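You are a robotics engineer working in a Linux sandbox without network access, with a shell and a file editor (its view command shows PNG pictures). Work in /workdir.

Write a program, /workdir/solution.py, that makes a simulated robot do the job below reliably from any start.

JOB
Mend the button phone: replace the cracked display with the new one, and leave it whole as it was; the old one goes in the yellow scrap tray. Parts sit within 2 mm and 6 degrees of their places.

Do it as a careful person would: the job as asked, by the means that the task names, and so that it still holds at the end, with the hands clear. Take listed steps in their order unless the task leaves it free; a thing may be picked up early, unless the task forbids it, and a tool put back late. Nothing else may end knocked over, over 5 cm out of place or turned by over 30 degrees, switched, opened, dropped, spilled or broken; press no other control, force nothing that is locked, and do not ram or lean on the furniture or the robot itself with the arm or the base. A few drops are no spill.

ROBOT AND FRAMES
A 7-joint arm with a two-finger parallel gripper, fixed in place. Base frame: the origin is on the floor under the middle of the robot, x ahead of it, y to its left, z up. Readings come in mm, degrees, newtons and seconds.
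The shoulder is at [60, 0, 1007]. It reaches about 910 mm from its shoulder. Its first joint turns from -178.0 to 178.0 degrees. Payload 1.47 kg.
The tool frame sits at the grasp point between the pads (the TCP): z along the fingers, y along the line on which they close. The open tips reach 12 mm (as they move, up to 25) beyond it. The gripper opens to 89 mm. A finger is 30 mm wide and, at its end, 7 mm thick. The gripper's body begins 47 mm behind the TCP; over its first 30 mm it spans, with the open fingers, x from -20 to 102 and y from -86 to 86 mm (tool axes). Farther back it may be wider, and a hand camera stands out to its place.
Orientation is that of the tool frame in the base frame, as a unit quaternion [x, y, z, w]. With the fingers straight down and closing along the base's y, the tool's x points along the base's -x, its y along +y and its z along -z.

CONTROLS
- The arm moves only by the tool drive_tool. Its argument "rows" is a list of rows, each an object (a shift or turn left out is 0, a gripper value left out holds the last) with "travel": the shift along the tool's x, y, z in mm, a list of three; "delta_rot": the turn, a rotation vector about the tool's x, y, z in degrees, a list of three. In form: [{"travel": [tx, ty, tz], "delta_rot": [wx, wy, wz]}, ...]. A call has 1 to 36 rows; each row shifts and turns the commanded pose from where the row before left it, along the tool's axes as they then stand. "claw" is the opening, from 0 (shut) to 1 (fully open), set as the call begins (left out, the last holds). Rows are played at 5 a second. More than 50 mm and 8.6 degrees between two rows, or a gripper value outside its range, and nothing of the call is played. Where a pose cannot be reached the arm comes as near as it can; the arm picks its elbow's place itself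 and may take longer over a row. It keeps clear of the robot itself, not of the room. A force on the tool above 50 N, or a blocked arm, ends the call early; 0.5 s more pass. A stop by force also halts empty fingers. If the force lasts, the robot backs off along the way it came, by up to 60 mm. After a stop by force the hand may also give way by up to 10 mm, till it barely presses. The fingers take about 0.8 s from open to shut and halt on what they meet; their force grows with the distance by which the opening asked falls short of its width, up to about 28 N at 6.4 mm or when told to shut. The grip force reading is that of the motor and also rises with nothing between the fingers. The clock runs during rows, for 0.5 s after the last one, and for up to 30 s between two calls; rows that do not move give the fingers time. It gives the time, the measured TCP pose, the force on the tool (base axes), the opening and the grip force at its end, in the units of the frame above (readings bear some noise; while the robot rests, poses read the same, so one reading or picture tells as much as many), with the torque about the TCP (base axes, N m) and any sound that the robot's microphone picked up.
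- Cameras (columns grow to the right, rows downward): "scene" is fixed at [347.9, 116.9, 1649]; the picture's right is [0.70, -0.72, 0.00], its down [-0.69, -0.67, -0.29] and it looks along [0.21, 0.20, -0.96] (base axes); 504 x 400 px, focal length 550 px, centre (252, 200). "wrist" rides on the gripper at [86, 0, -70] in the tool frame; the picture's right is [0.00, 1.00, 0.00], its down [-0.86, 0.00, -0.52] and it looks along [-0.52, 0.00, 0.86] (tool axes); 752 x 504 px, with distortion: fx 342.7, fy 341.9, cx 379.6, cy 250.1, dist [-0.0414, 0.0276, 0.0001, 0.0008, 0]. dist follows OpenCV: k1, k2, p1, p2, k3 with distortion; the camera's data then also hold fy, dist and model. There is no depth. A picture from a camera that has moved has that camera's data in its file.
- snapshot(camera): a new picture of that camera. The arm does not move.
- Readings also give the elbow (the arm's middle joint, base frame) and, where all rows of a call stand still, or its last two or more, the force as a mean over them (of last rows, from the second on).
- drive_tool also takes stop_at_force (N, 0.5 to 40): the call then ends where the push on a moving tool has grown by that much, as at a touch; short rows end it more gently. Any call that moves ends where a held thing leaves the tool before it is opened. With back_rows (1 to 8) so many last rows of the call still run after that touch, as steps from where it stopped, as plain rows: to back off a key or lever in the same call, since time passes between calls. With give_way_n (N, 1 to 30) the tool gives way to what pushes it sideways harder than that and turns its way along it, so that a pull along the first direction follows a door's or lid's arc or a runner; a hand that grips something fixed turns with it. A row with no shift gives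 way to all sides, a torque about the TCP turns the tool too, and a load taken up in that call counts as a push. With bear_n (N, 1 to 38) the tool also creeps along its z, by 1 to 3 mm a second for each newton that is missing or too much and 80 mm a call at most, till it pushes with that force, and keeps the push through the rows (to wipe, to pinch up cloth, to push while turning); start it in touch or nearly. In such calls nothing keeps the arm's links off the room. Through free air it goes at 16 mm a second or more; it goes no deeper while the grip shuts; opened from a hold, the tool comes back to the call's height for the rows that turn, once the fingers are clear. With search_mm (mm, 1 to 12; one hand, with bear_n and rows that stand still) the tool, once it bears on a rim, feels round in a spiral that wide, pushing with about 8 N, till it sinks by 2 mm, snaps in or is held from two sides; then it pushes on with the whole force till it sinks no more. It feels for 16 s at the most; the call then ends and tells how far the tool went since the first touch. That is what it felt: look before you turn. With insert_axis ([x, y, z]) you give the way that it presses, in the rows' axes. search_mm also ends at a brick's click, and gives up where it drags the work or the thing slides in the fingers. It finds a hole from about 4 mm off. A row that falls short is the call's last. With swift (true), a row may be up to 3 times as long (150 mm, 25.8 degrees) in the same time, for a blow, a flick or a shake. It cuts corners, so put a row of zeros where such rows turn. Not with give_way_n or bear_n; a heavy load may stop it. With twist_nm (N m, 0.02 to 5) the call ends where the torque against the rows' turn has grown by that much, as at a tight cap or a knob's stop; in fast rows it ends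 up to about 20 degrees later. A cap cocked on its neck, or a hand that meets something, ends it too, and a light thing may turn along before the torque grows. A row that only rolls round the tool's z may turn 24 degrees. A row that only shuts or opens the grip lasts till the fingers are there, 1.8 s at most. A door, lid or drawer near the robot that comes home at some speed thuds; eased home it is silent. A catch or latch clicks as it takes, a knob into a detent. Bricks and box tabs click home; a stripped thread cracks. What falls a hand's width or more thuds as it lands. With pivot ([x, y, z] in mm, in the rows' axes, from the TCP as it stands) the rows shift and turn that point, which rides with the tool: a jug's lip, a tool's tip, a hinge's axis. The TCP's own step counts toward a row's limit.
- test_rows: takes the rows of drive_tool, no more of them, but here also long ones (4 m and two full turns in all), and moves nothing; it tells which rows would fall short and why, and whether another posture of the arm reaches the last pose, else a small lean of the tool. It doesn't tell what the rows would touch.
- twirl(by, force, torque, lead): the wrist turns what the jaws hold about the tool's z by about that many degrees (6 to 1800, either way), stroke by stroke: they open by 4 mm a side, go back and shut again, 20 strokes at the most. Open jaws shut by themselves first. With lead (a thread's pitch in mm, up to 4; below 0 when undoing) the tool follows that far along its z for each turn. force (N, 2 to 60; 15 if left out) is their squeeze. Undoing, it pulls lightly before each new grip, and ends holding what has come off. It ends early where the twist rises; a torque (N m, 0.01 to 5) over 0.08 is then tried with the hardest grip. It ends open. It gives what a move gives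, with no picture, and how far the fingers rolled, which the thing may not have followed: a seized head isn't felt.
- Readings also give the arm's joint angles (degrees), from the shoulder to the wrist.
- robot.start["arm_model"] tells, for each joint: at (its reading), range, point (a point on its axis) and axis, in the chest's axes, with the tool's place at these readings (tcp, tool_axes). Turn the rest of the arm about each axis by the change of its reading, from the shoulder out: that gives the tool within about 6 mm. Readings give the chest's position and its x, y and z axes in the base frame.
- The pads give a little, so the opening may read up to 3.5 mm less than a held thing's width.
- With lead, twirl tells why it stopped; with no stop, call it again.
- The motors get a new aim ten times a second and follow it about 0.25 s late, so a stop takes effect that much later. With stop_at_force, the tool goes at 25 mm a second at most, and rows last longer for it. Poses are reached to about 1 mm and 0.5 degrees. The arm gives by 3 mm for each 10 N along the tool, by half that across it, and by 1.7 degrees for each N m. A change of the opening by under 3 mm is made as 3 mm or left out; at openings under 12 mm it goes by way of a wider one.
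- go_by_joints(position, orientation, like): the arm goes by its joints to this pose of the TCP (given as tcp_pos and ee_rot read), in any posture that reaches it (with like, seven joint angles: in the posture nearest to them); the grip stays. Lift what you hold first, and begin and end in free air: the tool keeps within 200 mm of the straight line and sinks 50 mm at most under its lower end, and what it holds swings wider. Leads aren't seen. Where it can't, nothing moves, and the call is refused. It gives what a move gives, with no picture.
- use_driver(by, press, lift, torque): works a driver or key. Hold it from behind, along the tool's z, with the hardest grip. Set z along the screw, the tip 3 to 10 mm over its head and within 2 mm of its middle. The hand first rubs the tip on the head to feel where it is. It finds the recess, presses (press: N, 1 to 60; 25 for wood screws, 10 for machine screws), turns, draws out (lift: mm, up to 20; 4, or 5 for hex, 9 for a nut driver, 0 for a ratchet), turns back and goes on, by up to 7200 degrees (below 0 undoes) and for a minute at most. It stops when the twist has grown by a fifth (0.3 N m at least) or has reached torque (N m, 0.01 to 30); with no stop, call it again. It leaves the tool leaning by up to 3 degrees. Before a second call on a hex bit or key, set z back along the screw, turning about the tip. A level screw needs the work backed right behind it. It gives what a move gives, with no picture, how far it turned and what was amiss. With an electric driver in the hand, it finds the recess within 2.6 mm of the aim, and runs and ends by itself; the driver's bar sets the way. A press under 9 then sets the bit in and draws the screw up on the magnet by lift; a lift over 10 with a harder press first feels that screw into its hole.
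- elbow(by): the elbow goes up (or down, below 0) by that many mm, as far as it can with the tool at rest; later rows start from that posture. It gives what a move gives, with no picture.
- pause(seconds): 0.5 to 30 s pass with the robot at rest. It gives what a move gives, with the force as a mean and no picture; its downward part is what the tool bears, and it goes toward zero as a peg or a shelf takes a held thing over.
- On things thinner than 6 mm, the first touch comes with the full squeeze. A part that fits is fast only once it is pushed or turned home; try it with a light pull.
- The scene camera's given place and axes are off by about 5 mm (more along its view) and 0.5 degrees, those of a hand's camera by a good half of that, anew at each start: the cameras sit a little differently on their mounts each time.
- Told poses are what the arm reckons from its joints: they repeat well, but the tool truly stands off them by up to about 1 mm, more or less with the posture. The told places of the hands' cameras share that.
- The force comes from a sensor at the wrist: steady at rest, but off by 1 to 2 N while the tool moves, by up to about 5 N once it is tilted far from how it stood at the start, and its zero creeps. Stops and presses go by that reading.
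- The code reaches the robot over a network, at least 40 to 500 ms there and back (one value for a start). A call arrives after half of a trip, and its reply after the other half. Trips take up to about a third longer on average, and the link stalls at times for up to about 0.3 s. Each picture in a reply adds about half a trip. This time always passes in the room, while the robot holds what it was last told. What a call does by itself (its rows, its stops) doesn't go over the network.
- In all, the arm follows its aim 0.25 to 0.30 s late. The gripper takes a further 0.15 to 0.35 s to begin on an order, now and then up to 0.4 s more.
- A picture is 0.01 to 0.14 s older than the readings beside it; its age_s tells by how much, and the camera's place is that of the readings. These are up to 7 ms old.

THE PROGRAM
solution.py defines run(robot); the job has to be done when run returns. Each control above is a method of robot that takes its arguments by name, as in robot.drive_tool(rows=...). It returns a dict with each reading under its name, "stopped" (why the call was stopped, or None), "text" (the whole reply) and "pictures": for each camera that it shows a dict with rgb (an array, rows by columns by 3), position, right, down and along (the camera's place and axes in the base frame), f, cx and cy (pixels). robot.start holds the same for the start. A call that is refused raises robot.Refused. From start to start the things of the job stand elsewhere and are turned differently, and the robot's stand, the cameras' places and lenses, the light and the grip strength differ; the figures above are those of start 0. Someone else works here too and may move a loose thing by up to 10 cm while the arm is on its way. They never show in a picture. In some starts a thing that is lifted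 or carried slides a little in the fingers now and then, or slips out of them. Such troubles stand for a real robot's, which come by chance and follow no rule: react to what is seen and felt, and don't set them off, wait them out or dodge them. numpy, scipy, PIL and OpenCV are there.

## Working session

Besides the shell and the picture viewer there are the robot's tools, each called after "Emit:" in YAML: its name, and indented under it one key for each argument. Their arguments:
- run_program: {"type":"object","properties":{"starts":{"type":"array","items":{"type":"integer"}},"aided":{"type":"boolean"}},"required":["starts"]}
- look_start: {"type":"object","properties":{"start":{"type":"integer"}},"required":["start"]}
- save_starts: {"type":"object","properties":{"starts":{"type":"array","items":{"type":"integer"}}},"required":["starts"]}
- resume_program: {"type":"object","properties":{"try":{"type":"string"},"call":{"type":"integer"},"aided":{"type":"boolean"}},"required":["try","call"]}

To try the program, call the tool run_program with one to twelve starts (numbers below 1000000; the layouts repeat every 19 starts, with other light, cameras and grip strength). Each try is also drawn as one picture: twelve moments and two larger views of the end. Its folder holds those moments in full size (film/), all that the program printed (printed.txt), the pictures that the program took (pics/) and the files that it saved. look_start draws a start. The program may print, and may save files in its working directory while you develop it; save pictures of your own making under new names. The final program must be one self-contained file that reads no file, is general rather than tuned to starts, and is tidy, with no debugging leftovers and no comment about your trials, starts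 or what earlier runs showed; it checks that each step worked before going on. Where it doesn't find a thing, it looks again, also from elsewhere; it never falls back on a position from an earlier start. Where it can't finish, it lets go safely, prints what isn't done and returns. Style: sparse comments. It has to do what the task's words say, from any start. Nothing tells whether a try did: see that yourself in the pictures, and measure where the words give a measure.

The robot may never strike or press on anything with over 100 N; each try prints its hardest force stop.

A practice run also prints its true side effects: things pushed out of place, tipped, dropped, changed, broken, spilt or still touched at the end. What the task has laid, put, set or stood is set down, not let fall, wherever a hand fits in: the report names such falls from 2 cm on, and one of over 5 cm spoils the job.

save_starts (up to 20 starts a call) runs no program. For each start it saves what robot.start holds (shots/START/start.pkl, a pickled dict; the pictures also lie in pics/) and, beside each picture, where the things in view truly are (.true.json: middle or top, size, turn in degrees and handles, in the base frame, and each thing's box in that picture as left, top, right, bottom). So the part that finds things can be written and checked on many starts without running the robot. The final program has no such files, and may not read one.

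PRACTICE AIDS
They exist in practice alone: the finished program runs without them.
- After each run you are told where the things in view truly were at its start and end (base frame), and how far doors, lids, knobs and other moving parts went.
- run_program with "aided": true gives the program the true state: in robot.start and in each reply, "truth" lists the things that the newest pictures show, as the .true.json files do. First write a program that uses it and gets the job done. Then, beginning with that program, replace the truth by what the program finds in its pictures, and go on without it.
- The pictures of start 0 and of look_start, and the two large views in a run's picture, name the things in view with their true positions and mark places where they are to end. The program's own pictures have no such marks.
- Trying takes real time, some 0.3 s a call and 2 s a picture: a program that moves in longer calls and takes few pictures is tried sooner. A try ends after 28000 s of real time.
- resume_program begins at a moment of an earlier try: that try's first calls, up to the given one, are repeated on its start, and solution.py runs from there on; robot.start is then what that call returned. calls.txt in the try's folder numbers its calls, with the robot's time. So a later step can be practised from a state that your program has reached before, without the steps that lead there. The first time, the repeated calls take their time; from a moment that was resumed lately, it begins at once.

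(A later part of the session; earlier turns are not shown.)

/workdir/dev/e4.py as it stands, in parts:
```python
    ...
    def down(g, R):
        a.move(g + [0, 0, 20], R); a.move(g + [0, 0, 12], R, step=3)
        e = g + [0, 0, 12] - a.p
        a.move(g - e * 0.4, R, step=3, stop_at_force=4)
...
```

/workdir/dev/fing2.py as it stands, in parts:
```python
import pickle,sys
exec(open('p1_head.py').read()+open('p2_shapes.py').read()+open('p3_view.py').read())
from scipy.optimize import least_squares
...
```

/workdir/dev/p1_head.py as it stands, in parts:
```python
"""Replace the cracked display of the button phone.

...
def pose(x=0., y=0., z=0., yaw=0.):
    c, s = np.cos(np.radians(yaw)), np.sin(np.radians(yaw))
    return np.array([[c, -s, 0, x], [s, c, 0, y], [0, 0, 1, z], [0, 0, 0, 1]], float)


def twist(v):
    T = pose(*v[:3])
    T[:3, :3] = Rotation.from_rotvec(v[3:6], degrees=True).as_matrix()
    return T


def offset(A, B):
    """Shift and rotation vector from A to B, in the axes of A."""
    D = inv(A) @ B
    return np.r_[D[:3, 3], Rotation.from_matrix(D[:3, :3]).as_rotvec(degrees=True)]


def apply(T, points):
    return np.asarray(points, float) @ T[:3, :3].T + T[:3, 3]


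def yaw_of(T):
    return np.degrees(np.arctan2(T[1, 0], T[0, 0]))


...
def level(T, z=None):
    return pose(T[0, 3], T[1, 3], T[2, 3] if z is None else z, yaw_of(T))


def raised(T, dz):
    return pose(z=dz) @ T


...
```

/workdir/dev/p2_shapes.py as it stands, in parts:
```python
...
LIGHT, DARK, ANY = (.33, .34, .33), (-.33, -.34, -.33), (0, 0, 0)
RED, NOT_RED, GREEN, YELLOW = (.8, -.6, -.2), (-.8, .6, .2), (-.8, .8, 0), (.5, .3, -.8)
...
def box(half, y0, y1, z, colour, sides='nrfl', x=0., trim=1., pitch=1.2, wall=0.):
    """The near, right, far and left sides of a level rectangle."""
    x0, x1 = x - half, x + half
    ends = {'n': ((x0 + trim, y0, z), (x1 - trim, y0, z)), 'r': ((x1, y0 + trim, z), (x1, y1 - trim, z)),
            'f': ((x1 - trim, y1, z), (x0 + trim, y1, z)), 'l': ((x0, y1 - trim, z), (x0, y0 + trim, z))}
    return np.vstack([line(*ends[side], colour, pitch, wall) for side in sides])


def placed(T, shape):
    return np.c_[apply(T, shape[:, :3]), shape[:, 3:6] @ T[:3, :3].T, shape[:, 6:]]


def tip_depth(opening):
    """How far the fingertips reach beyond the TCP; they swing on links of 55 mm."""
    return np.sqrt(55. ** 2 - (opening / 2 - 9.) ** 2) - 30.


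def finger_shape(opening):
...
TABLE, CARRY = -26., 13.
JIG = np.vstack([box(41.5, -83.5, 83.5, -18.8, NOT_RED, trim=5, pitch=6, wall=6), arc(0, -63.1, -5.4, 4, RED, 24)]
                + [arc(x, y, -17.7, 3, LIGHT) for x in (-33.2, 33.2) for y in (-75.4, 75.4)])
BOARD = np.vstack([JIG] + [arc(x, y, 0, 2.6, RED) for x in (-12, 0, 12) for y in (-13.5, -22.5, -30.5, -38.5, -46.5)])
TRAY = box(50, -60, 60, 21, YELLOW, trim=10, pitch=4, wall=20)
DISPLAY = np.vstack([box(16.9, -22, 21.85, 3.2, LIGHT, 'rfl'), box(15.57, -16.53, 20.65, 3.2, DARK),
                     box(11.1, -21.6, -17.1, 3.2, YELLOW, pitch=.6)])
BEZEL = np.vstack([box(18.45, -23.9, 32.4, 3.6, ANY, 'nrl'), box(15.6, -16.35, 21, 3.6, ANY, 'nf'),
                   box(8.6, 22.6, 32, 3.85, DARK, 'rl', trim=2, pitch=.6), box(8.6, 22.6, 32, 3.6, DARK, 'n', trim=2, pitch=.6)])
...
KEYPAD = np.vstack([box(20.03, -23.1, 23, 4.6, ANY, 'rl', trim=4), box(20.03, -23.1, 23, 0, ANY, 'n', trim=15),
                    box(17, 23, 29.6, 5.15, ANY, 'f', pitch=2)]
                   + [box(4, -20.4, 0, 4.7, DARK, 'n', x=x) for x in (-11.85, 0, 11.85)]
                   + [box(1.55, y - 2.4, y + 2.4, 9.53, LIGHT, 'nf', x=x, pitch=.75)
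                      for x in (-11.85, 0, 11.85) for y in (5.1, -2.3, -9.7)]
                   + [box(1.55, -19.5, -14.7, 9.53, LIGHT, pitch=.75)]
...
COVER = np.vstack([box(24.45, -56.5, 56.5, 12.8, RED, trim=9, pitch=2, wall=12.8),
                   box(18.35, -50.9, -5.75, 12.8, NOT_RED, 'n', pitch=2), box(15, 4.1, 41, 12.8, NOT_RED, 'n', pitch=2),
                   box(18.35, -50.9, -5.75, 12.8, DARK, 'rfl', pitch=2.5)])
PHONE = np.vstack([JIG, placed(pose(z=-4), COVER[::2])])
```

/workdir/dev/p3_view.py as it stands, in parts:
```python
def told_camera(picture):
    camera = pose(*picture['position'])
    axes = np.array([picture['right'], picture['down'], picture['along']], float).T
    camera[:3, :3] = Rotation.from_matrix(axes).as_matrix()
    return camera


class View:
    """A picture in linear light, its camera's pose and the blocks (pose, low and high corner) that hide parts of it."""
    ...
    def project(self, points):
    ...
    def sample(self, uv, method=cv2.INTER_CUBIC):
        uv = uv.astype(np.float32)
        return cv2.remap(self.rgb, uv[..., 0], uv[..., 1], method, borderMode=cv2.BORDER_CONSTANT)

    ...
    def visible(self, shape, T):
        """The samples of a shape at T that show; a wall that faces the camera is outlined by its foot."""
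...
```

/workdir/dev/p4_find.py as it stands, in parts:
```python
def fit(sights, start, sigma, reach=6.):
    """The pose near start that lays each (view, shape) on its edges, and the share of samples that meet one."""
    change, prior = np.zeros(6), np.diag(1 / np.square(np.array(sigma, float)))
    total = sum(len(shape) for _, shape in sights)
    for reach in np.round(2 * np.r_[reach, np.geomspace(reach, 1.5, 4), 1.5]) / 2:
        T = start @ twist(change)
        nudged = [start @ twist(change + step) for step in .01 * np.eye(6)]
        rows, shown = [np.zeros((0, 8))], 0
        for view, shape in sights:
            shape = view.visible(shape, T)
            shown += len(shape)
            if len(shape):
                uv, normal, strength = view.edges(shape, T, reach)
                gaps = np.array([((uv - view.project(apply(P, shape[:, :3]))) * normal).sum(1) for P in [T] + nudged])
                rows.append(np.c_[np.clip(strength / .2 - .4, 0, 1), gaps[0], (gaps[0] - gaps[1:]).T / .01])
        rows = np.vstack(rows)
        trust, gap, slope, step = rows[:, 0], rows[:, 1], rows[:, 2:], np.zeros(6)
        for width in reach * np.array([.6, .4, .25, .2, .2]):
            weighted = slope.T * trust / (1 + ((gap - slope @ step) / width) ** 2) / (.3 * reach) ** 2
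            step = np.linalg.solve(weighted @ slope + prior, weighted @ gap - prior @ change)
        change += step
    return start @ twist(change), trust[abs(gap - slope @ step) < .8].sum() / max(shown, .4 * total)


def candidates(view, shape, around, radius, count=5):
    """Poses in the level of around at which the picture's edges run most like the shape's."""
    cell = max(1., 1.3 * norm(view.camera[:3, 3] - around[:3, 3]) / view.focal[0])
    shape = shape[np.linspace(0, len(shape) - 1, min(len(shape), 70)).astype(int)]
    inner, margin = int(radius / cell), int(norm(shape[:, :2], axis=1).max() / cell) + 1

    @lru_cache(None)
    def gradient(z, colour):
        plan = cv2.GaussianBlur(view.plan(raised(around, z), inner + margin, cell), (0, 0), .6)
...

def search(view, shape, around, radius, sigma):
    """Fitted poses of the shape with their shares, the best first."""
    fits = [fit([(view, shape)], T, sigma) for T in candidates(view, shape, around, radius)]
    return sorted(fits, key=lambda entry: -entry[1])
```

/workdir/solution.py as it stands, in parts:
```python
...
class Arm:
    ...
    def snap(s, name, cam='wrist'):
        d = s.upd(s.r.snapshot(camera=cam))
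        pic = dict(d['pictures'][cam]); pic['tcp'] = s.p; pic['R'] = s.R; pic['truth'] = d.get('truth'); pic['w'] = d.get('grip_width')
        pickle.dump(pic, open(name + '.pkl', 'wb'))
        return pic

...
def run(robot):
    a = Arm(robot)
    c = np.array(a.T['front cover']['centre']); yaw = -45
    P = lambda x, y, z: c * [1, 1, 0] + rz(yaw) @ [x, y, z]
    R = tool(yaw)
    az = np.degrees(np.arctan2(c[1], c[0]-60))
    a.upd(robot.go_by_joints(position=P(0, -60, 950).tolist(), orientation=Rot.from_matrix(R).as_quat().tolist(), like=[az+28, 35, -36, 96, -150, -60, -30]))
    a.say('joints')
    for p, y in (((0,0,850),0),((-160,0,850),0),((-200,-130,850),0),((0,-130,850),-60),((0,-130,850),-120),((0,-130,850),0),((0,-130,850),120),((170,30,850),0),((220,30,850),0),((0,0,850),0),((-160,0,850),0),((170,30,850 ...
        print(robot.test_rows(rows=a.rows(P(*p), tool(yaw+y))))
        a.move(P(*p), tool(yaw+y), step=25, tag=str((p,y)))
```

View /workdir/pics/a.png

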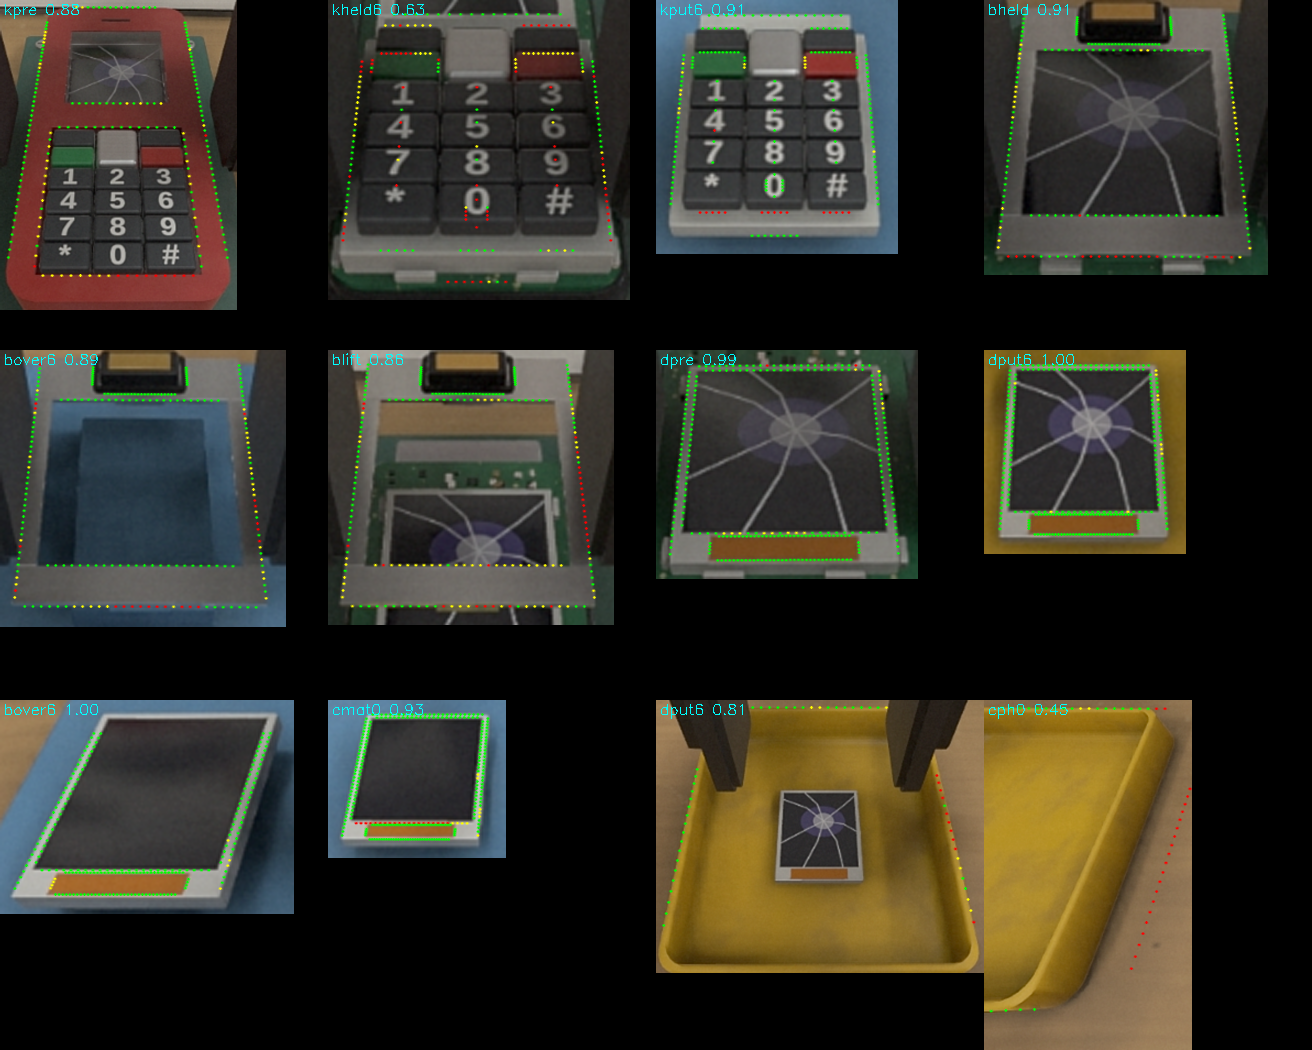

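```bash
cd /workdir/dev && python3 - <<'EOF'
s=open('p4_find.py').read()
s=s.replace("def fit(sights, start, sigma, reach=6.):","def fit(sights, start, sigma, reach=6., nudge=(0, 0, 0, 0, 0, 0)):")
s=s.replace("change, prior = np.zeros(6), np.diag","change, prior = np.array(nudge, float), np.diag")
s=s.replace("trust[abs(gap - slope @ step) < .8].sum()","trust @ np.exp(-((gap - slope @ step) / .8) ** 4)")
s=s.replace("def candidates(",'''def refine(view, shape, start, sigma, scatter=1., tries=10):
    """The best of several fits that begin a little apart, since parallel edges can trap a single one."""
    nudges = np.random.default_rng(0).uniform(-1, 1, (tries, 6)) * np.minimum(sigma, 2) * scatter
    fits = [fit([(view, shape)], start, sigma, reach) for reach in (3, 6)]
    fits += [fit([(view, shape)], start, sigma, 4, nudge) for nudge in nudges]
    return max(fits, key=lambda entry: entry[1])


def candidates(''')
s=s[:s.index("def search(")]+'''def search(view, shape, around, radius, sigma):
    """Fitted poses of the shape with their shares, the best first."""
    fits = [refine(view, shape, T, sigma, tries=4) for T in candidates(view, shape, around, radius)]
    return sorted(fits, key=lambda entry: -entry[1])


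def is_cracked(view, display):
    screen = view.plan(display @ pose(0, 2, 3.2), 24, .5).mean(2)
    streaks = cv2.GaussianBlur(screen, (0, 0), 1) - cv2.GaussianBlur(screen, (0, 0), 4)
    return np.percentile(streaks, 92) > .1


def table_tint(view, phone):
    """Log colour of the table, taken on a ring round the jig."""
    ring = box(47, -92, 92, TABLE, ANY, 'nrl')
    ring = view.visible(np.vstack([ring, box(70, -110, 0, TABLE, ANY, 'n', pitch=.5)]), phone)
    return np.median(np.log(view.sample(view.project(apply(phone, ring[None, :, :3])), cv2.INTER_LINEAR) + .01)[0], 0)


def find_tray(view, phone, tint):
    plan = view.plan(phone @ pose(z=TABLE + 11), 200, 2.) - tint
    yellow = np.uint8((plan[..., 1] - plan[..., 2] > .4) & (plan[..., 0] - plan[..., 1] > -.45))
    yellow = cv2.morphologyEx(yellow, cv2.MORPH_OPEN, np.ones((3, 3)))
    for outline in cv2.findContours(yellow, cv2.RETR_EXTERNAL, cv2.CHAIN_APPROX_SIMPLE)[0]:
        (x, y), sides, _ = cv2.minAreaRect(2 * (outline - 200))
        if 90 < min(sides) < 130 and 108 < max(sides) < 155:
            return phone @ pose(x, y, TABLE + 4)
    return None


def free_places(view, phone, tint, half_size):
    """Places on bare table with room for a rectangle, the handiest first."""
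    plan = cv2.medianBlur(np.float32(view.plan(phone @ pose(z=TABLE), 150, 2.) - tint), 5)
    shade = plan.mean(2)
    bare = np.uint8((norm(plan - shade[..., None], axis=2) < .22) & (abs(shade) < .9))
    bare &= cv2.morphologyEx(shade, cv2.MORPH_GRADIENT, np.ones((3, 3))) < .3
    steps = 2. * np.arange(-150, 151)
    places = []
    for yaw, (across, along) in ((0, half_size), (90, half_size[::-1])):
        fits = cv2.erode(bare, np.ones((int(along) | 1, int(across) | 1)), borderValue=0)
        room = 2 * cv2.distanceTransform(fits, cv2.DIST_L2, 3)
        cost = np.hypot(steps, steps[:, None] + 130) + 2 * yaw - 8 * np.minimum(room, 8)
        places += [(cost[v, u], steps[u], steps[v], yaw) for v, u in np.argwhere(fits) if steps[v] < -40]
    return [phone @ pose(x, y, TABLE, yaw) for _, x, y, yaw in sorted(places)]


'''
open('p4_find.py','w').write(s)
s=open('p2_shapes.py').read()
s=s.replace("TRAY = box(50, -60, 60, 21, YELLOW, trim=10, pitch=4, wall=20)\n","")
open('p2_shapes.py','w').write(s)
EOF
cat > p5_arm.py <<'EOF'
class Failure(Exception):
    """The job cannot go on."""


class Setback(Exception):
    """A part was lost or is badly held, and has to be picked up anew."""


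class Arm:
    """The hand's pose has its origin at the TCP, z up the fingers and y away from the camera."""
    TO_TOOL = pose(yaw=90) @ np.diag([-1., 1, -1, 1])
    FULL_OPENING, REACH, SHOULDER = 88.9, 715., np.array([60., 0])

    def __init__(self, robot):
        self.robot, self.drift = robot, np.eye(4)
        self.note(robot.start)
        self.mount = self.told_mount = inv(self.hand) @ told_camera(robot.start['pictures']['wrist'])

    def note(self, reply):
        tool = pose(*reply['tcp_pos'])
        tool[:3, :3] = Rotation.from_quat(reply['ee_rot']).as_matrix()
        self.reading = tool @ inv(self.TO_TOOL)
        self.hand = self.reading @ self.drift
        self.opening, self.reply = reply['grip_width'], reply

    def look(self):
        picture = self.robot.snapshot(camera='wrist')['pictures']['wrist']
        self.hand = told_camera(picture) @ inv(self.told_mount)
        self.drift = inv(self.reading) @ self.hand
        x, z = self.opening / 2, -tip_depth(self.opening)
        fingers = [(side, low, high) for side in (self.hand, self.hand @ pose(yaw=180))
                   for low, high in (((x + 1.3, -16, z), (x + 10, 16, z + 45)), ((x + 2, -21, z + 32), (x + 45, 21, z + 90)))]
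        return View(picture, self.hand @ self.mount, fingers)

    def calibrate(self):
        """Find where the camera truly sits from the outlines of the fingers at several openings."""
        sights = []
        for opening in (88, 70, 52, 36, 24):
            self.grip(opening)
            view = self.look()
            view.camera, view.blocks = np.eye(4), []
            sights.append((view, placed(inv(self.told_mount), finger_shape(self.opening))))
        fits = [fit(sights, np.eye(4), (5, 5, 9, .4, .4, .4), 12, (x, y, z, 0, 0, 0))
                for x in (-4, 0, 4) for y in (-4, 0, 4) for z in (-8, 0, 8)]
        error, share = max(fits, key=lambda entry: entry[1])
        self.mount = self.told_mount @ inv(error)
        self.grip(self.FULL_OPENING)
        return share > .5

    def bearing(self, T):
        x, y = T[:2, 3] - self.SHOULDER
        return np.degrees(np.arctan2(y, x))

    def reaches(self, T):
        return 250 < norm(T[:2, 3] - self.SHOULDER) < self.REACH

    def swing(self, target):
        """Go by the joints into a posture with the elbow up and the last joint clear of its end."""
        tool = target @ self.TO_TOOL
        self.note(self.robot.go_by_joints(position=tool[:3, 3].tolist(),
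                                          orientation=Rotation.from_matrix(tool[:3, :3]).as_quat().tolist(),
                                          like=[self.bearing(target) + 28, 35, -36, 96, 30, 60, 150]))

    def drive(self, target, fractions, **options):
        """Go straight to target, with a row for each fraction of the way; tell whether the call was stopped."""
        way = offset(self.hand @ self.TO_TOOL, target @ self.TO_TOOL)
        angle = norm(way[3:])
        # The arm drops turns of less than half a degree.
        way[3:] *= max(1, .55 / angle) if angle > .3 else 0
        poses = [twist(way * fraction) for fraction in np.r_[0, fractions]]
        steps = [offset(a, b) for a, b in zip(poses, poses[1:])]
        rows = [{'travel': step[:3].tolist(), 'delta_rot': step[3:].tolist()} for step in steps]
        self.note(self.robot.drive_tool(rows=rows, **options))
        return self.reply['stopped'] is not None

    def move(self, target, settle=2):
        way = offset(self.hand, target)
        count = int(np.clip(max(.8 * np.sqrt(norm(way[:3])), norm(way[:3]) / 22, norm(way[3:]) / 5.5 + 1), 1, 33))
        u = np.arange(1, count + 1) / count
        return self.drive(target, np.r_[u * u * (3 - 2 * u), np.ones(settle)])

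    def feel(self, target, step, force):
        count = int(np.clip(norm(offset(self.hand, target)[:3]) / step + 1, 1, 36))
        return self.drive(target, np.arange(1, count + 1) / count, stop_at_force=force)

    def grip(self, opening):
        claw = float(np.clip(opening / self.FULL_OPENING, 0, 1))
        self.note(self.robot.drive_tool(rows=[{'travel': [0, 0, 0]}] * 2, claw=claw))


EOF
cat > p6_job.py <<'EOF'
class Part:
    def __init__(self, name, shape, width, length, seat, tips, hover, squeeze=3.8):
        self.name, self.shape, self.width, self.length = name, shape, width, length
        self.seat = seat        # its place in the phone
        self.hover = hover      # height over the seat at which it is still free to move sideways
        self.squeeze = squeeze  # by how much the fingers are told to close beyond its width
        self.grasp = pose(z=tip_depth(width) + tips)  # the hand, as seen from the part
        self.pose = self.in_hand = None


class Repair:
    LYING, HELD, FIXED = (5, 5, 5, 1, 1, 5), (.5, 3, 3, 1, .5, .5), (1, 1, .4, .05, .05, .2)

    def __init__(self, robot):
        self.robot, self.arm = robot, Arm(robot)
        self.cover = Part('front cover', COVER, 49, 113, pose(z=-4), 2.5, 5, squeeze=9)
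        self.keypad = Part('keypad', KEYPAD, 40, 60, pose(y=-29), 1.2, 2.2)
        self.bezel = Part('bezel', BEZEL, 37, 65, pose(y=20.5), 1., 4)
        self.old, self.new = (Part(name, DISPLAY, 34, 44, pose(y=20.5), .8, 2.2)
                              for name in ('cracked display', 'new display'))
        self.phone = self.tint = self.held = None

    # Finding things

    def find_phone(self):
        pictures = self.robot.start['pictures']
        for turn in (0, -30, 70, -100):
            if turn:
                pivot = pose(*Arm.SHOULDER)
                self.arm.swing(pivot @ pose(yaw=turn) @ inv(pivot) @ self.arm.hand)
                pictures = {name: self.robot.snapshot(camera=name)['pictures'][name] for name in pictures}
            for name in ('scene', 'wrist'):
                view = View(pictures[name])
                for height in (780, 710, 850, 640):
                    found, share = search(view, PHONE, pose(450, 0, height), 550, (9, 9, 40, .3, .3, 5))[0]
                    if share > .7 and self.confirm_phone(level(found)):
                        return
        raise Failure('the phone was not found')

    def confirm_phone(self, guess):
        if np.cos(np.radians(yaw_of(guess) + 90 - self.arm.bearing(guess))) < 0:
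            guess = guess @ pose(yaw=180)
        self.arm.swing(guess @ pose(-30, -110, 180))
        self.arm.move(guess @ pose(-30, -110, 170), settle=4)
        if not self.arm.calibrate():
            self.arm.move(guess @ pose(0, -60, 170), settle=4)
            if not self.arm.calibrate():
                raise Failure('the hand camera does not show the fingers')
        self.arm.move(guess @ pose(0, -30, 110), settle=4)
        view = self.arm.look()
        found, share = search(view, PHONE, guess, 50, (9, 9, 20, .2, .2, 5))[0]
        if share > .65:
            self.phone = level(found)
            self.tint = table_tint(view, self.phone)
        return share > .65

    def landmarks(self, part):
        return JIG if part in (self.cover, self.keypad) else BOARD

    def spot(self, view, part, around, radius):
        """The part's pose if the picture shows it, on the table or as high up as the phone."""
        fits = []
        for height in (TABLE + 1, TABLE + 11, 2):
            fits += search(view, part.shape, level(around, self.phone[2, 3] + height), radius, self.LYING)
        for found, share in sorted(fits, key=lambda entry: -entry[1]):
            if share > .72 and self.may_be(view, part, found):
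                return found
        return None

    def may_be(self, view, part, found):
        if not TABLE - 6 < found[2, 3] - self.phone[2, 3] < CARRY:
            return False
        return part.shape is not DISPLAY or is_cracked(view, found) == (part is self.old)

    def lookouts(self, near):
        """Pictures of the table from above, beginning near a place."""
        self.arm.grip(Arm.FULL_OPENING)
        x, y = offset(self.phone, near)[:2]
        grid = [(u, v) for u in (-260, -130, 0, 130, 240) for v in (-10, -110)]
        for u, v in [(x, min(y, 0))] + sorted(grid, key=lambda place: np.hypot(place[0] - x, place[1] - y)):
            target = self.phone @ pose(u, v, 110)
            if self.arm.reaches(target):
                self.travel(self.easy(target))
                yield self.arm.look()

    def find(self, part):
        """Bring the open hand over the part, wherever it lies now."""
        for _ in range(6):
            self.arm.grip(part.width + 22)
            self.travel(level(part.pose, self.phone[2, 3] + CARRY + 8) @ part.grasp)
            view = self.arm.look()
            found, share = refine(view, part.shape, level(part.pose), self.LYING)
            if share < .72 or not self.may_be(view, part, found):
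                found = self.spot(view, part, part.pose, 120)
            if found is None:
                found = self.seek(part, part.pose)
            moved, part.pose = offset(level(part.pose), level(found)), found
            if norm(moved[:2]) < 8 and abs(moved[5]) < 8 and self.arm.opening < Arm.FULL_OPENING - 5:
                return
        raise Failure(f'the {part.name} is not seen in one place')

    def seek(self, part, near):
        for view in self.lookouts(near):
            found = self.spot(view, part, self.arm.hand, 150)
            if found is not None:
                return found
        raise Failure(f'the {part.name} was not found')

    def seek_tray(self):
        scene = View(self.robot.snapshot(camera='scene')['pictures']['scene'])
        hint = find_tray(scene, self.phone, table_tint(View(self.robot.start['pictures']['scene']), self.phone))
        for view in self.lookouts(self.phone if hint is None else hint):
            tray = find_tray(view, self.phone, self.tint)
            if tray is not None:
                return tray
        raise Failure('the scrap tray was not found')

    # Moving things

    def easy(self, target):
        """The target, turned as far as it takes to keep the last joint off its end."""
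        lead = (yaw_of(target) + 90 - self.arm.bearing(target) + 90) % 360 - 90
        return target @ pose(yaw=max(0, -8 - lead))

    def travel(self, target):
        """Go up first and down last, so that the hand passes over everything."""
        rise = target[2, 3] - self.arm.hand[2, 3]
        if norm(target[:2, 3] - self.arm.hand[:2, 3]) > 3 and abs(rise) > 3:
            self.go(raised(self.arm.hand, rise) if rise > 0 else raised(target, -rise), 0)
        self.go(target, 3)

    def go(self, target, settle=2):
        stopped = self.arm.move(target, settle)
        self.check_grip()
        if stopped:
            raise Setback(self.arm.reply['stopped'])

    def check_grip(self):
        part = self.held
        if part is not None:
            part.pose = self.arm.hand @ part.in_hand
            if self.arm.opening < part.width - 2.5:
                self.held = None
                raise Setback(f'the {part.name} slipped out')

    def watch(self):
        """See how the held part sits in the fingers."""
        part, view = self.held, self.arm.look()
        found, share = refine(view, part.shape, self.arm.hand @ part.in_hand, self.HELD)
        if share < .7:
            found, share = refine(view, part.shape, self.arm.hand @ part.in_hand, (.5, 6, 4, 9, 2, 1), 5, 60)
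        if share < .55:
            raise Setback(f'the {part.name} is not seen in the fingers')
        part.pose, part.in_hand = found, inv(self.arm.hand) @ found
        return view

    def pick(self, part, from_seat=False):
        arm = self.arm
        self.find(part)
        arm.grip(part.width + 10)
        for height in (5, 0):
            target = raised(level(part.pose), height) @ part.grasp
            self.go(level(target, arm.hand[2, 3] - 1.5), 0)
            if arm.feel(target, 3 if height else 1.2, 4) and arm.hand[2, 3] > target[2, 3] + 1:
                raise Setback(f'the fingers do not get down beside the {part.name}')
            view = arm.look()
            found, share = refine(view, part.shape, level(part.pose), self.LYING)
            if share < .6 or norm(offset(part.pose, found)[:2]) > 3:
                raise Setback(f'the {part.name} is no longer under the hand')
            part.pose = found
        if from_seat:
            self.phone, _ = refine(view, self.landmarks(part), level(self.phone), self.FIXED)
            part.seat = inv(self.phone) @ part.pose
        arm.grip(part.width - part.squeeze)
        if abs(arm.opening - part.width) > 2:
            raise Setback(f'the fingers did not close on the {part.name}')
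        self.held, part.in_hand = part, inv(arm.hand) @ part.pose
        if arm.feel(raised(arm.hand, 5), 1, 18 if part is self.cover else 6):
            self.check_grip()
            raise Setback(f'the {part.name} does not come up')
        self.check_grip()
        self.watch()

    def carry(self, goal):
        part = self.held
        self.travel(level(goal, self.phone[2, 3] + CARRY) @ inv(level(part.in_hand)))
        return self.watch()

    def release(self):
        part, self.held = self.held, None
        self.arm.grip(part.width + 10)
        self.rise()

    def rise(self):
        height = self.phone[2, 3] + CARRY + 32 - self.arm.hand[2, 3]
        if height > 1:
            self.arm.move(raised(self.arm.hand, height))

    def set_down(self, goal):
        """Lower the held part till it rests; tell whether it rests at the goal's height."""
        arm, part = self.arm, self.held
        rest = goal[2, 3] + arm.hand[2, 3] - part.pose[2, 3]
        arm.feel(raised(arm.hand, rest + 4 - arm.hand[2, 3]), 3, 4)
        touched = arm.feel(raised(arm.hand, rest - 5 - arm.hand[2, 3]), .7, 2.5)
        self.check_grip()
        return touched and arm.hand[2, 3] < rest + 3

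    def misfit(self):
        """How far the held part is off its seat."""
        part, view = self.held, self.watch()
        self.phone, _ = refine(view, self.landmarks(part), level(self.phone), self.FIXED, tries=2)
        return offset(self.phone @ part.seat, part.pose)

    def align(self):
        """Bring the held part just over its seat. Small shifts only take when joined to a step up or down."""
        part = self.held
        for turn in range(12):
            error = self.misfit()
            low = error[2] < part.hover + 1
            if low and abs(error[:2]).max() + .3 * abs(error[5]) < .25 + .025 * turn:
                return
            height = max(error[2] + 1.3, part.hover + 1.3) if low else part.hover + 2 * (error[2] > part.hover + 5)
            tilt = np.where(abs(error[3:5]) > 1.2, 0, error[3:5])
            self.go(self.phone @ part.seat @ twist([0, 0, height, *tilt, 0]) @ inv(part.in_hand), 3)

    # The steps

    def lay_aside(self, part):
        self.arm.grip(Arm.FULL_OPENING)
        self.travel(self.phone @ pose(-50, -115, 190))
        places = free_places(self.arm.look(), self.phone, self.tint, (part.width / 2 + 20, part.length / 2 + 2))
        places = [place for place in places if self.arm.reaches(place)]
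        if not places:
            raise Failure(f'there is no room for the {part.name}')
        self.take_out(part)
        while places:
            place = places[0]
            self.carry(place)
            if self.set_down(place):
                return self.release()
            places = [other for other in places if norm(other[:2, 3] - place[:2, 3]) > 50]
        raise Setback(f'there is no room for the {part.name}')

    def take_out(self, part):
        untouched = part.in_hand is None
        if untouched:
            part.pose = self.phone @ part.seat
        self.pick(part, untouched)

    def scrap(self, part):
        tray = self.seek_tray()
        self.take_out(part)
        self.carry(self.easy(tray))
        if not self.set_down(tray):
            raise Setback('the display does not rest on the floor of the tray')
        self.release()

    def put_in(self, part):
        arm = self.arm
        if part.pose is None:
            part.pose = self.seek(part, self.phone @ pose(130))
        self.pick(part)
        self.carry(self.phone @ part.seat)
        for _ in range(6):
            self.align()
            drop = offset(self.phone @ part.seat, part.pose)[2]
            arm.feel(raised(arm.hand, -drop - 2.5), .5, 2.5)
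            self.check_grip()
            if part is self.cover:
                self.misfit()
                arm.feel(raised(arm.hand, -9), .5, 20)
            if self.misfit()[2] < .7:
                self.release()
                self.find(part)
                return
            self.go(raised(arm.hand, part.hover + 1))
        raise Setback(f'the {part.name} does not go into its place')

    def recover(self):
        """Let go of whatever is held, on something that bears it, and get the hand clear."""
        if self.held is not None:
            self.arm.feel(raised(self.arm.hand, -45), 1.3, 3)
            self.held.pose, self.held = self.arm.hand @ self.held.in_hand, None
        self.arm.grip(self.arm.opening + 10)
        if self.phone is not None:
            self.rise()

    def attempt(self, step, part):
        for _ in range(6):
            try:
                return step(part)
            except Setback as trouble:
                print(f'Trying again: {trouble}')
                self.recover()
        raise Failure(f'the {part.name} could not be handled')

    def run(self):
        steps = [(f'take off the {part.name}', self.lay_aside, part) for part in (self.cover, self.keypad, self.bezel)]
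        steps += [('scrap the cracked display', self.scrap, self.old)]
        steps += [(f'fit the {part.name}', self.put_in, part) for part in (self.new, self.bezel, self.keypad, self.cover)]
        try:
            self.find_phone()
            while steps:
                self.attempt(*steps[0][1:])
                steps.pop(0)
            self.travel(self.phone @ pose(0, -100, 170))
        except (Failure, Setback, self.robot.Refused) as trouble:
            print(f'Stopped: {trouble}. Not done: {", ".join(step[0] for step in steps) or "nothing"}.')
            self.recover()


def run(robot):
    Repair(robot).run()
EOF
cat > hooks.py <<'EOF'


# ---- development hooks ----
import pickle as _pk, sys as _sys, traceback as _tb
cv2.setNumThreads(1)
_L = open('log.txt', 'w', buffering=1); _S = dict(n=0, job=None, fits=[], pics=[], truth={}, calls=0)
def _log(*a): print(*a, file=_L)
def _f(v, d=2): return '[' + ' '.join(f'{x:.{d}f}' for x in v) + ']'
def _who():
    f, out = _sys._getframe(2), []
    while f is not None:
        if f.f_code.co_qualname.startswith('Repair.') and f.f_code.co_name not in ('run', 'attempt', 'go'): out.append(f.f_code.co_name)
        f = f.f_back
    return '/'.join(out[::-1][-3:])
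def _rel(T):
    j = _S['job']
    return offset(j.phone if j is not None and j.phone is not None else np.eye(4), T)
_KEYS = ('t', 'tcp_pos', 'ee_rot', 'ft_force', 'wrist_torque', 'grip_width', 'finger_force', 'joint angles', 'elbow', 'chest position', 'chest axes', 'truth', "joints allow a turn about the tool's z of", 'mean force')
class _Robot:
    def __init__(s, r): s.r, s.start, s.Refused = r, r.start, r.Refused
    def __getattr__(s, name):
        def call(**k):
            d = getattr(s.r, name)(**k); _S['calls'] += 1
            if name == 'snapshot':
                _S['n'] += 1; p = dict(d['pictures'][k['camera']])
                cv2.imwrite(f"v{_S['n']:03d}.png", p.pop('rgb')[..., ::-1]); _S['pics'].append(p)
                for t in d.get('truth') or []:
                    key = (t.get('centre'), t.get('yaw'), t.get('tilt'))
                    if 'centre' in t and 'cell' not in t['name'] and _S['truth'].get(t['name']) != key:
                        _S['truth'][t['name']] = key; _log('      truth', t['name'], _f(_rel(pose(*t['centre'], t['yaw']))[[0, 1, 2, 5]], 1), t.get('tilt'))
            elif 'tcp_pos' in d:
                extra = [l[:110] for l in d['text'].split('\n') if l.split(':')[0] not in _KEYS]
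                extra = ['TOUCH' if 'changed by as much' in l else l for l in extra]
                T = pose(*d['tcp_pos']); T[:3, :3] = Rotation.from_quat(d['ee_rot']).as_matrix()
                _log(f"{_S['calls']} {d['t']:.0f}s {_who()}", _f(_rel(T @ inv(Arm.TO_TOOL) @ _S['job'].arm.drift), 1), 'F', _f(d['ft_force'], 1), 'w', d['grip_width'], d['finger_force'], 'J', _f(np.array(d['joint angles'])[[2, 3, 6]], 0), *extra)
            return d
        return call
_refine, _search, _cracked = refine, search, is_cracked
def _name(shape): return next((k for k, v in globals().items() if v is shape), '?')
def _rec(view, shape, T, q, start, tag, more=''):
    j = _S['job']
    _S['fits'].append(dict(n=_S['n'], shape=_name(shape), T=T, q=q, start=start, camera=view.camera, blocks=view.blocks, who=tag, phone=j.phone, hand=j.arm.hand))
    _log(f"   v{_S['n']} {tag} {_name(shape)} {q:.2f}", _f(_rel(T)), 'hand', _f(offset(j.arm.hand, T)), more)
def refine(view, shape, start, *a, **k):
    T, q = _refine(view, shape, start, *a, **k)
    if _sys._getframe(1).f_code.co_qualname.startswith('Repair.'): _rec(view, shape, T, q, start, _who())
    return T, q
def search(view, shape, around, *a, **k):
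    r = _search(view, shape, around, *a, **k); _rec(view, shape, *r[0], around, _who() + ':search', _f([q for _, q in r])); return r
def is_cracked(view, T):
    s = view.plan(T @ pose(0, 2, 3.2), 24, .5).mean(2); _log('      streaks %.3f' % np.percentile(cv2.GaussianBlur(s, (0, 0), 1) - cv2.GaussianBlur(s, (0, 0), 4), 92)); return _cracked(view, T)
def _wrap(cls, name, after):
    old = getattr(cls, name)
    def new(s, *a, **k):
        r = old(s, *a, **k); after(s, r); return r
    setattr(cls, name, new)
_wrap(Repair, 'misfit', lambda s, r: _log('      MISFIT', _f(r)))
_wrap(Arm, 'calibrate', lambda s, r: _log('      MOUNT', r, _f(offset(s.told_mount, s.mount)), _f(s.mount[:3, 3])))
_wrap(Setback, '__init__', lambda s, r: _log('!! SETBACK', s.args))
_wrap(Failure, '__init__', lambda s, r: _log('!! FAILURE', s.args))
def run(robot):
    _S['job'] = Repair(_Robot(robot))
    try: _S['job'].run()
    except Exception: _log('!! CRASH', _tb.format_exc()); raise
    finally: _pk.dump(dict(fits=_S['fits'], pics=_S['pics']), open('fits.pkl', 'wb'))
EOF
cat > build.sh <<'EOF'
#!/bin/sh
cd /workdir/dev && cat p[1-6]_*.py > final.py && cat final.py $* > ../solution.py && python3 -m py_compile ../solution.py && rm -rf ../__pycache__
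EOF
chmod +x build.sh; ./build.sh hooks.py; df -h /workdir | tail -1
```

```text
/dev/vda        252G  1.8G   80G   3% /
```

Emit:
run_program:
  starts: [0]
  aided: true

```text
start 0: the program ran to its end; ended at 760 s after 588 calls; force stops 0; side effects: none; picture: runs/010_start0/film.png
truly, at the start (base frame, mm): new display middle [689.0, 223.0, 753.0], turned -58.0 degrees; display bezel middle [582.0, 327.0, 769.0], turned -45.0 degrees; keypad middle [546.0, 292.0, 771.0], turned -45.0 degrees; front cover middle [564.0, 310.0, 768.0], turned -45.0 degrees; cracked display middle [579.0, 324.0, 768.0], turned -45.0 degrees; yellow scrap tray top [451.0, 423.0, 744.0], turned -45.0 degrees; scrap tray middle [451.0, 423.0, 751.0], turned -45.0 degrees; display rest middle [663.0, 162.0, 745.0], turned -58.0 degrees
truly, at the end (base frame, mm): new display middle [579.0, 325.0, 768.0], turned -45.0 degrees; display bezel middle [582.0, 328.0, 769.0], turned -45.0 degrees; earpiece middle [598.0, 344.0, 772.0], turned -45.0 degrees; keypad middle [565.0, 237.0, 751.0], turned 38.0 degrees; front cover middle [564.0, 310.0, 770.0], turned -45.0 degrees; cracked display middle [454.0, 426.0, 746.0], turned -45.0 degrees; yellow scrap tray top [451.0, 423.0, 744.0], turned -45.0 degrees; scrap tray middle [451.0, 423.0, 751.0], turned -45.0 degrees; display rest middle [663.0, 162.0, 745.0], turned -58.0 degrees; button phone leaflet middle [678.0, 492.0, 873.0], turned -46.0 degrees; round cell middle [808.0, 68.0, 776.0], turned -45.0 degrees; torch lens middle [738.0, -19.0, 746.0], turned -45.0 degrees; round cell middle [834.0, 95.0, 776.0], turned -45.0 degrees; round cell middle [833.0, 42.0, 776.0], turned -45.0 degrees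; round cell middle [860.0, 69.0, 776.0], turned -45.0 degrees
Trying again: the keypad slipped out
Trying again: the new display does not go into its place
Trying again: the front cover does not go into its place
Trying again: the front cover does not go into its place
```

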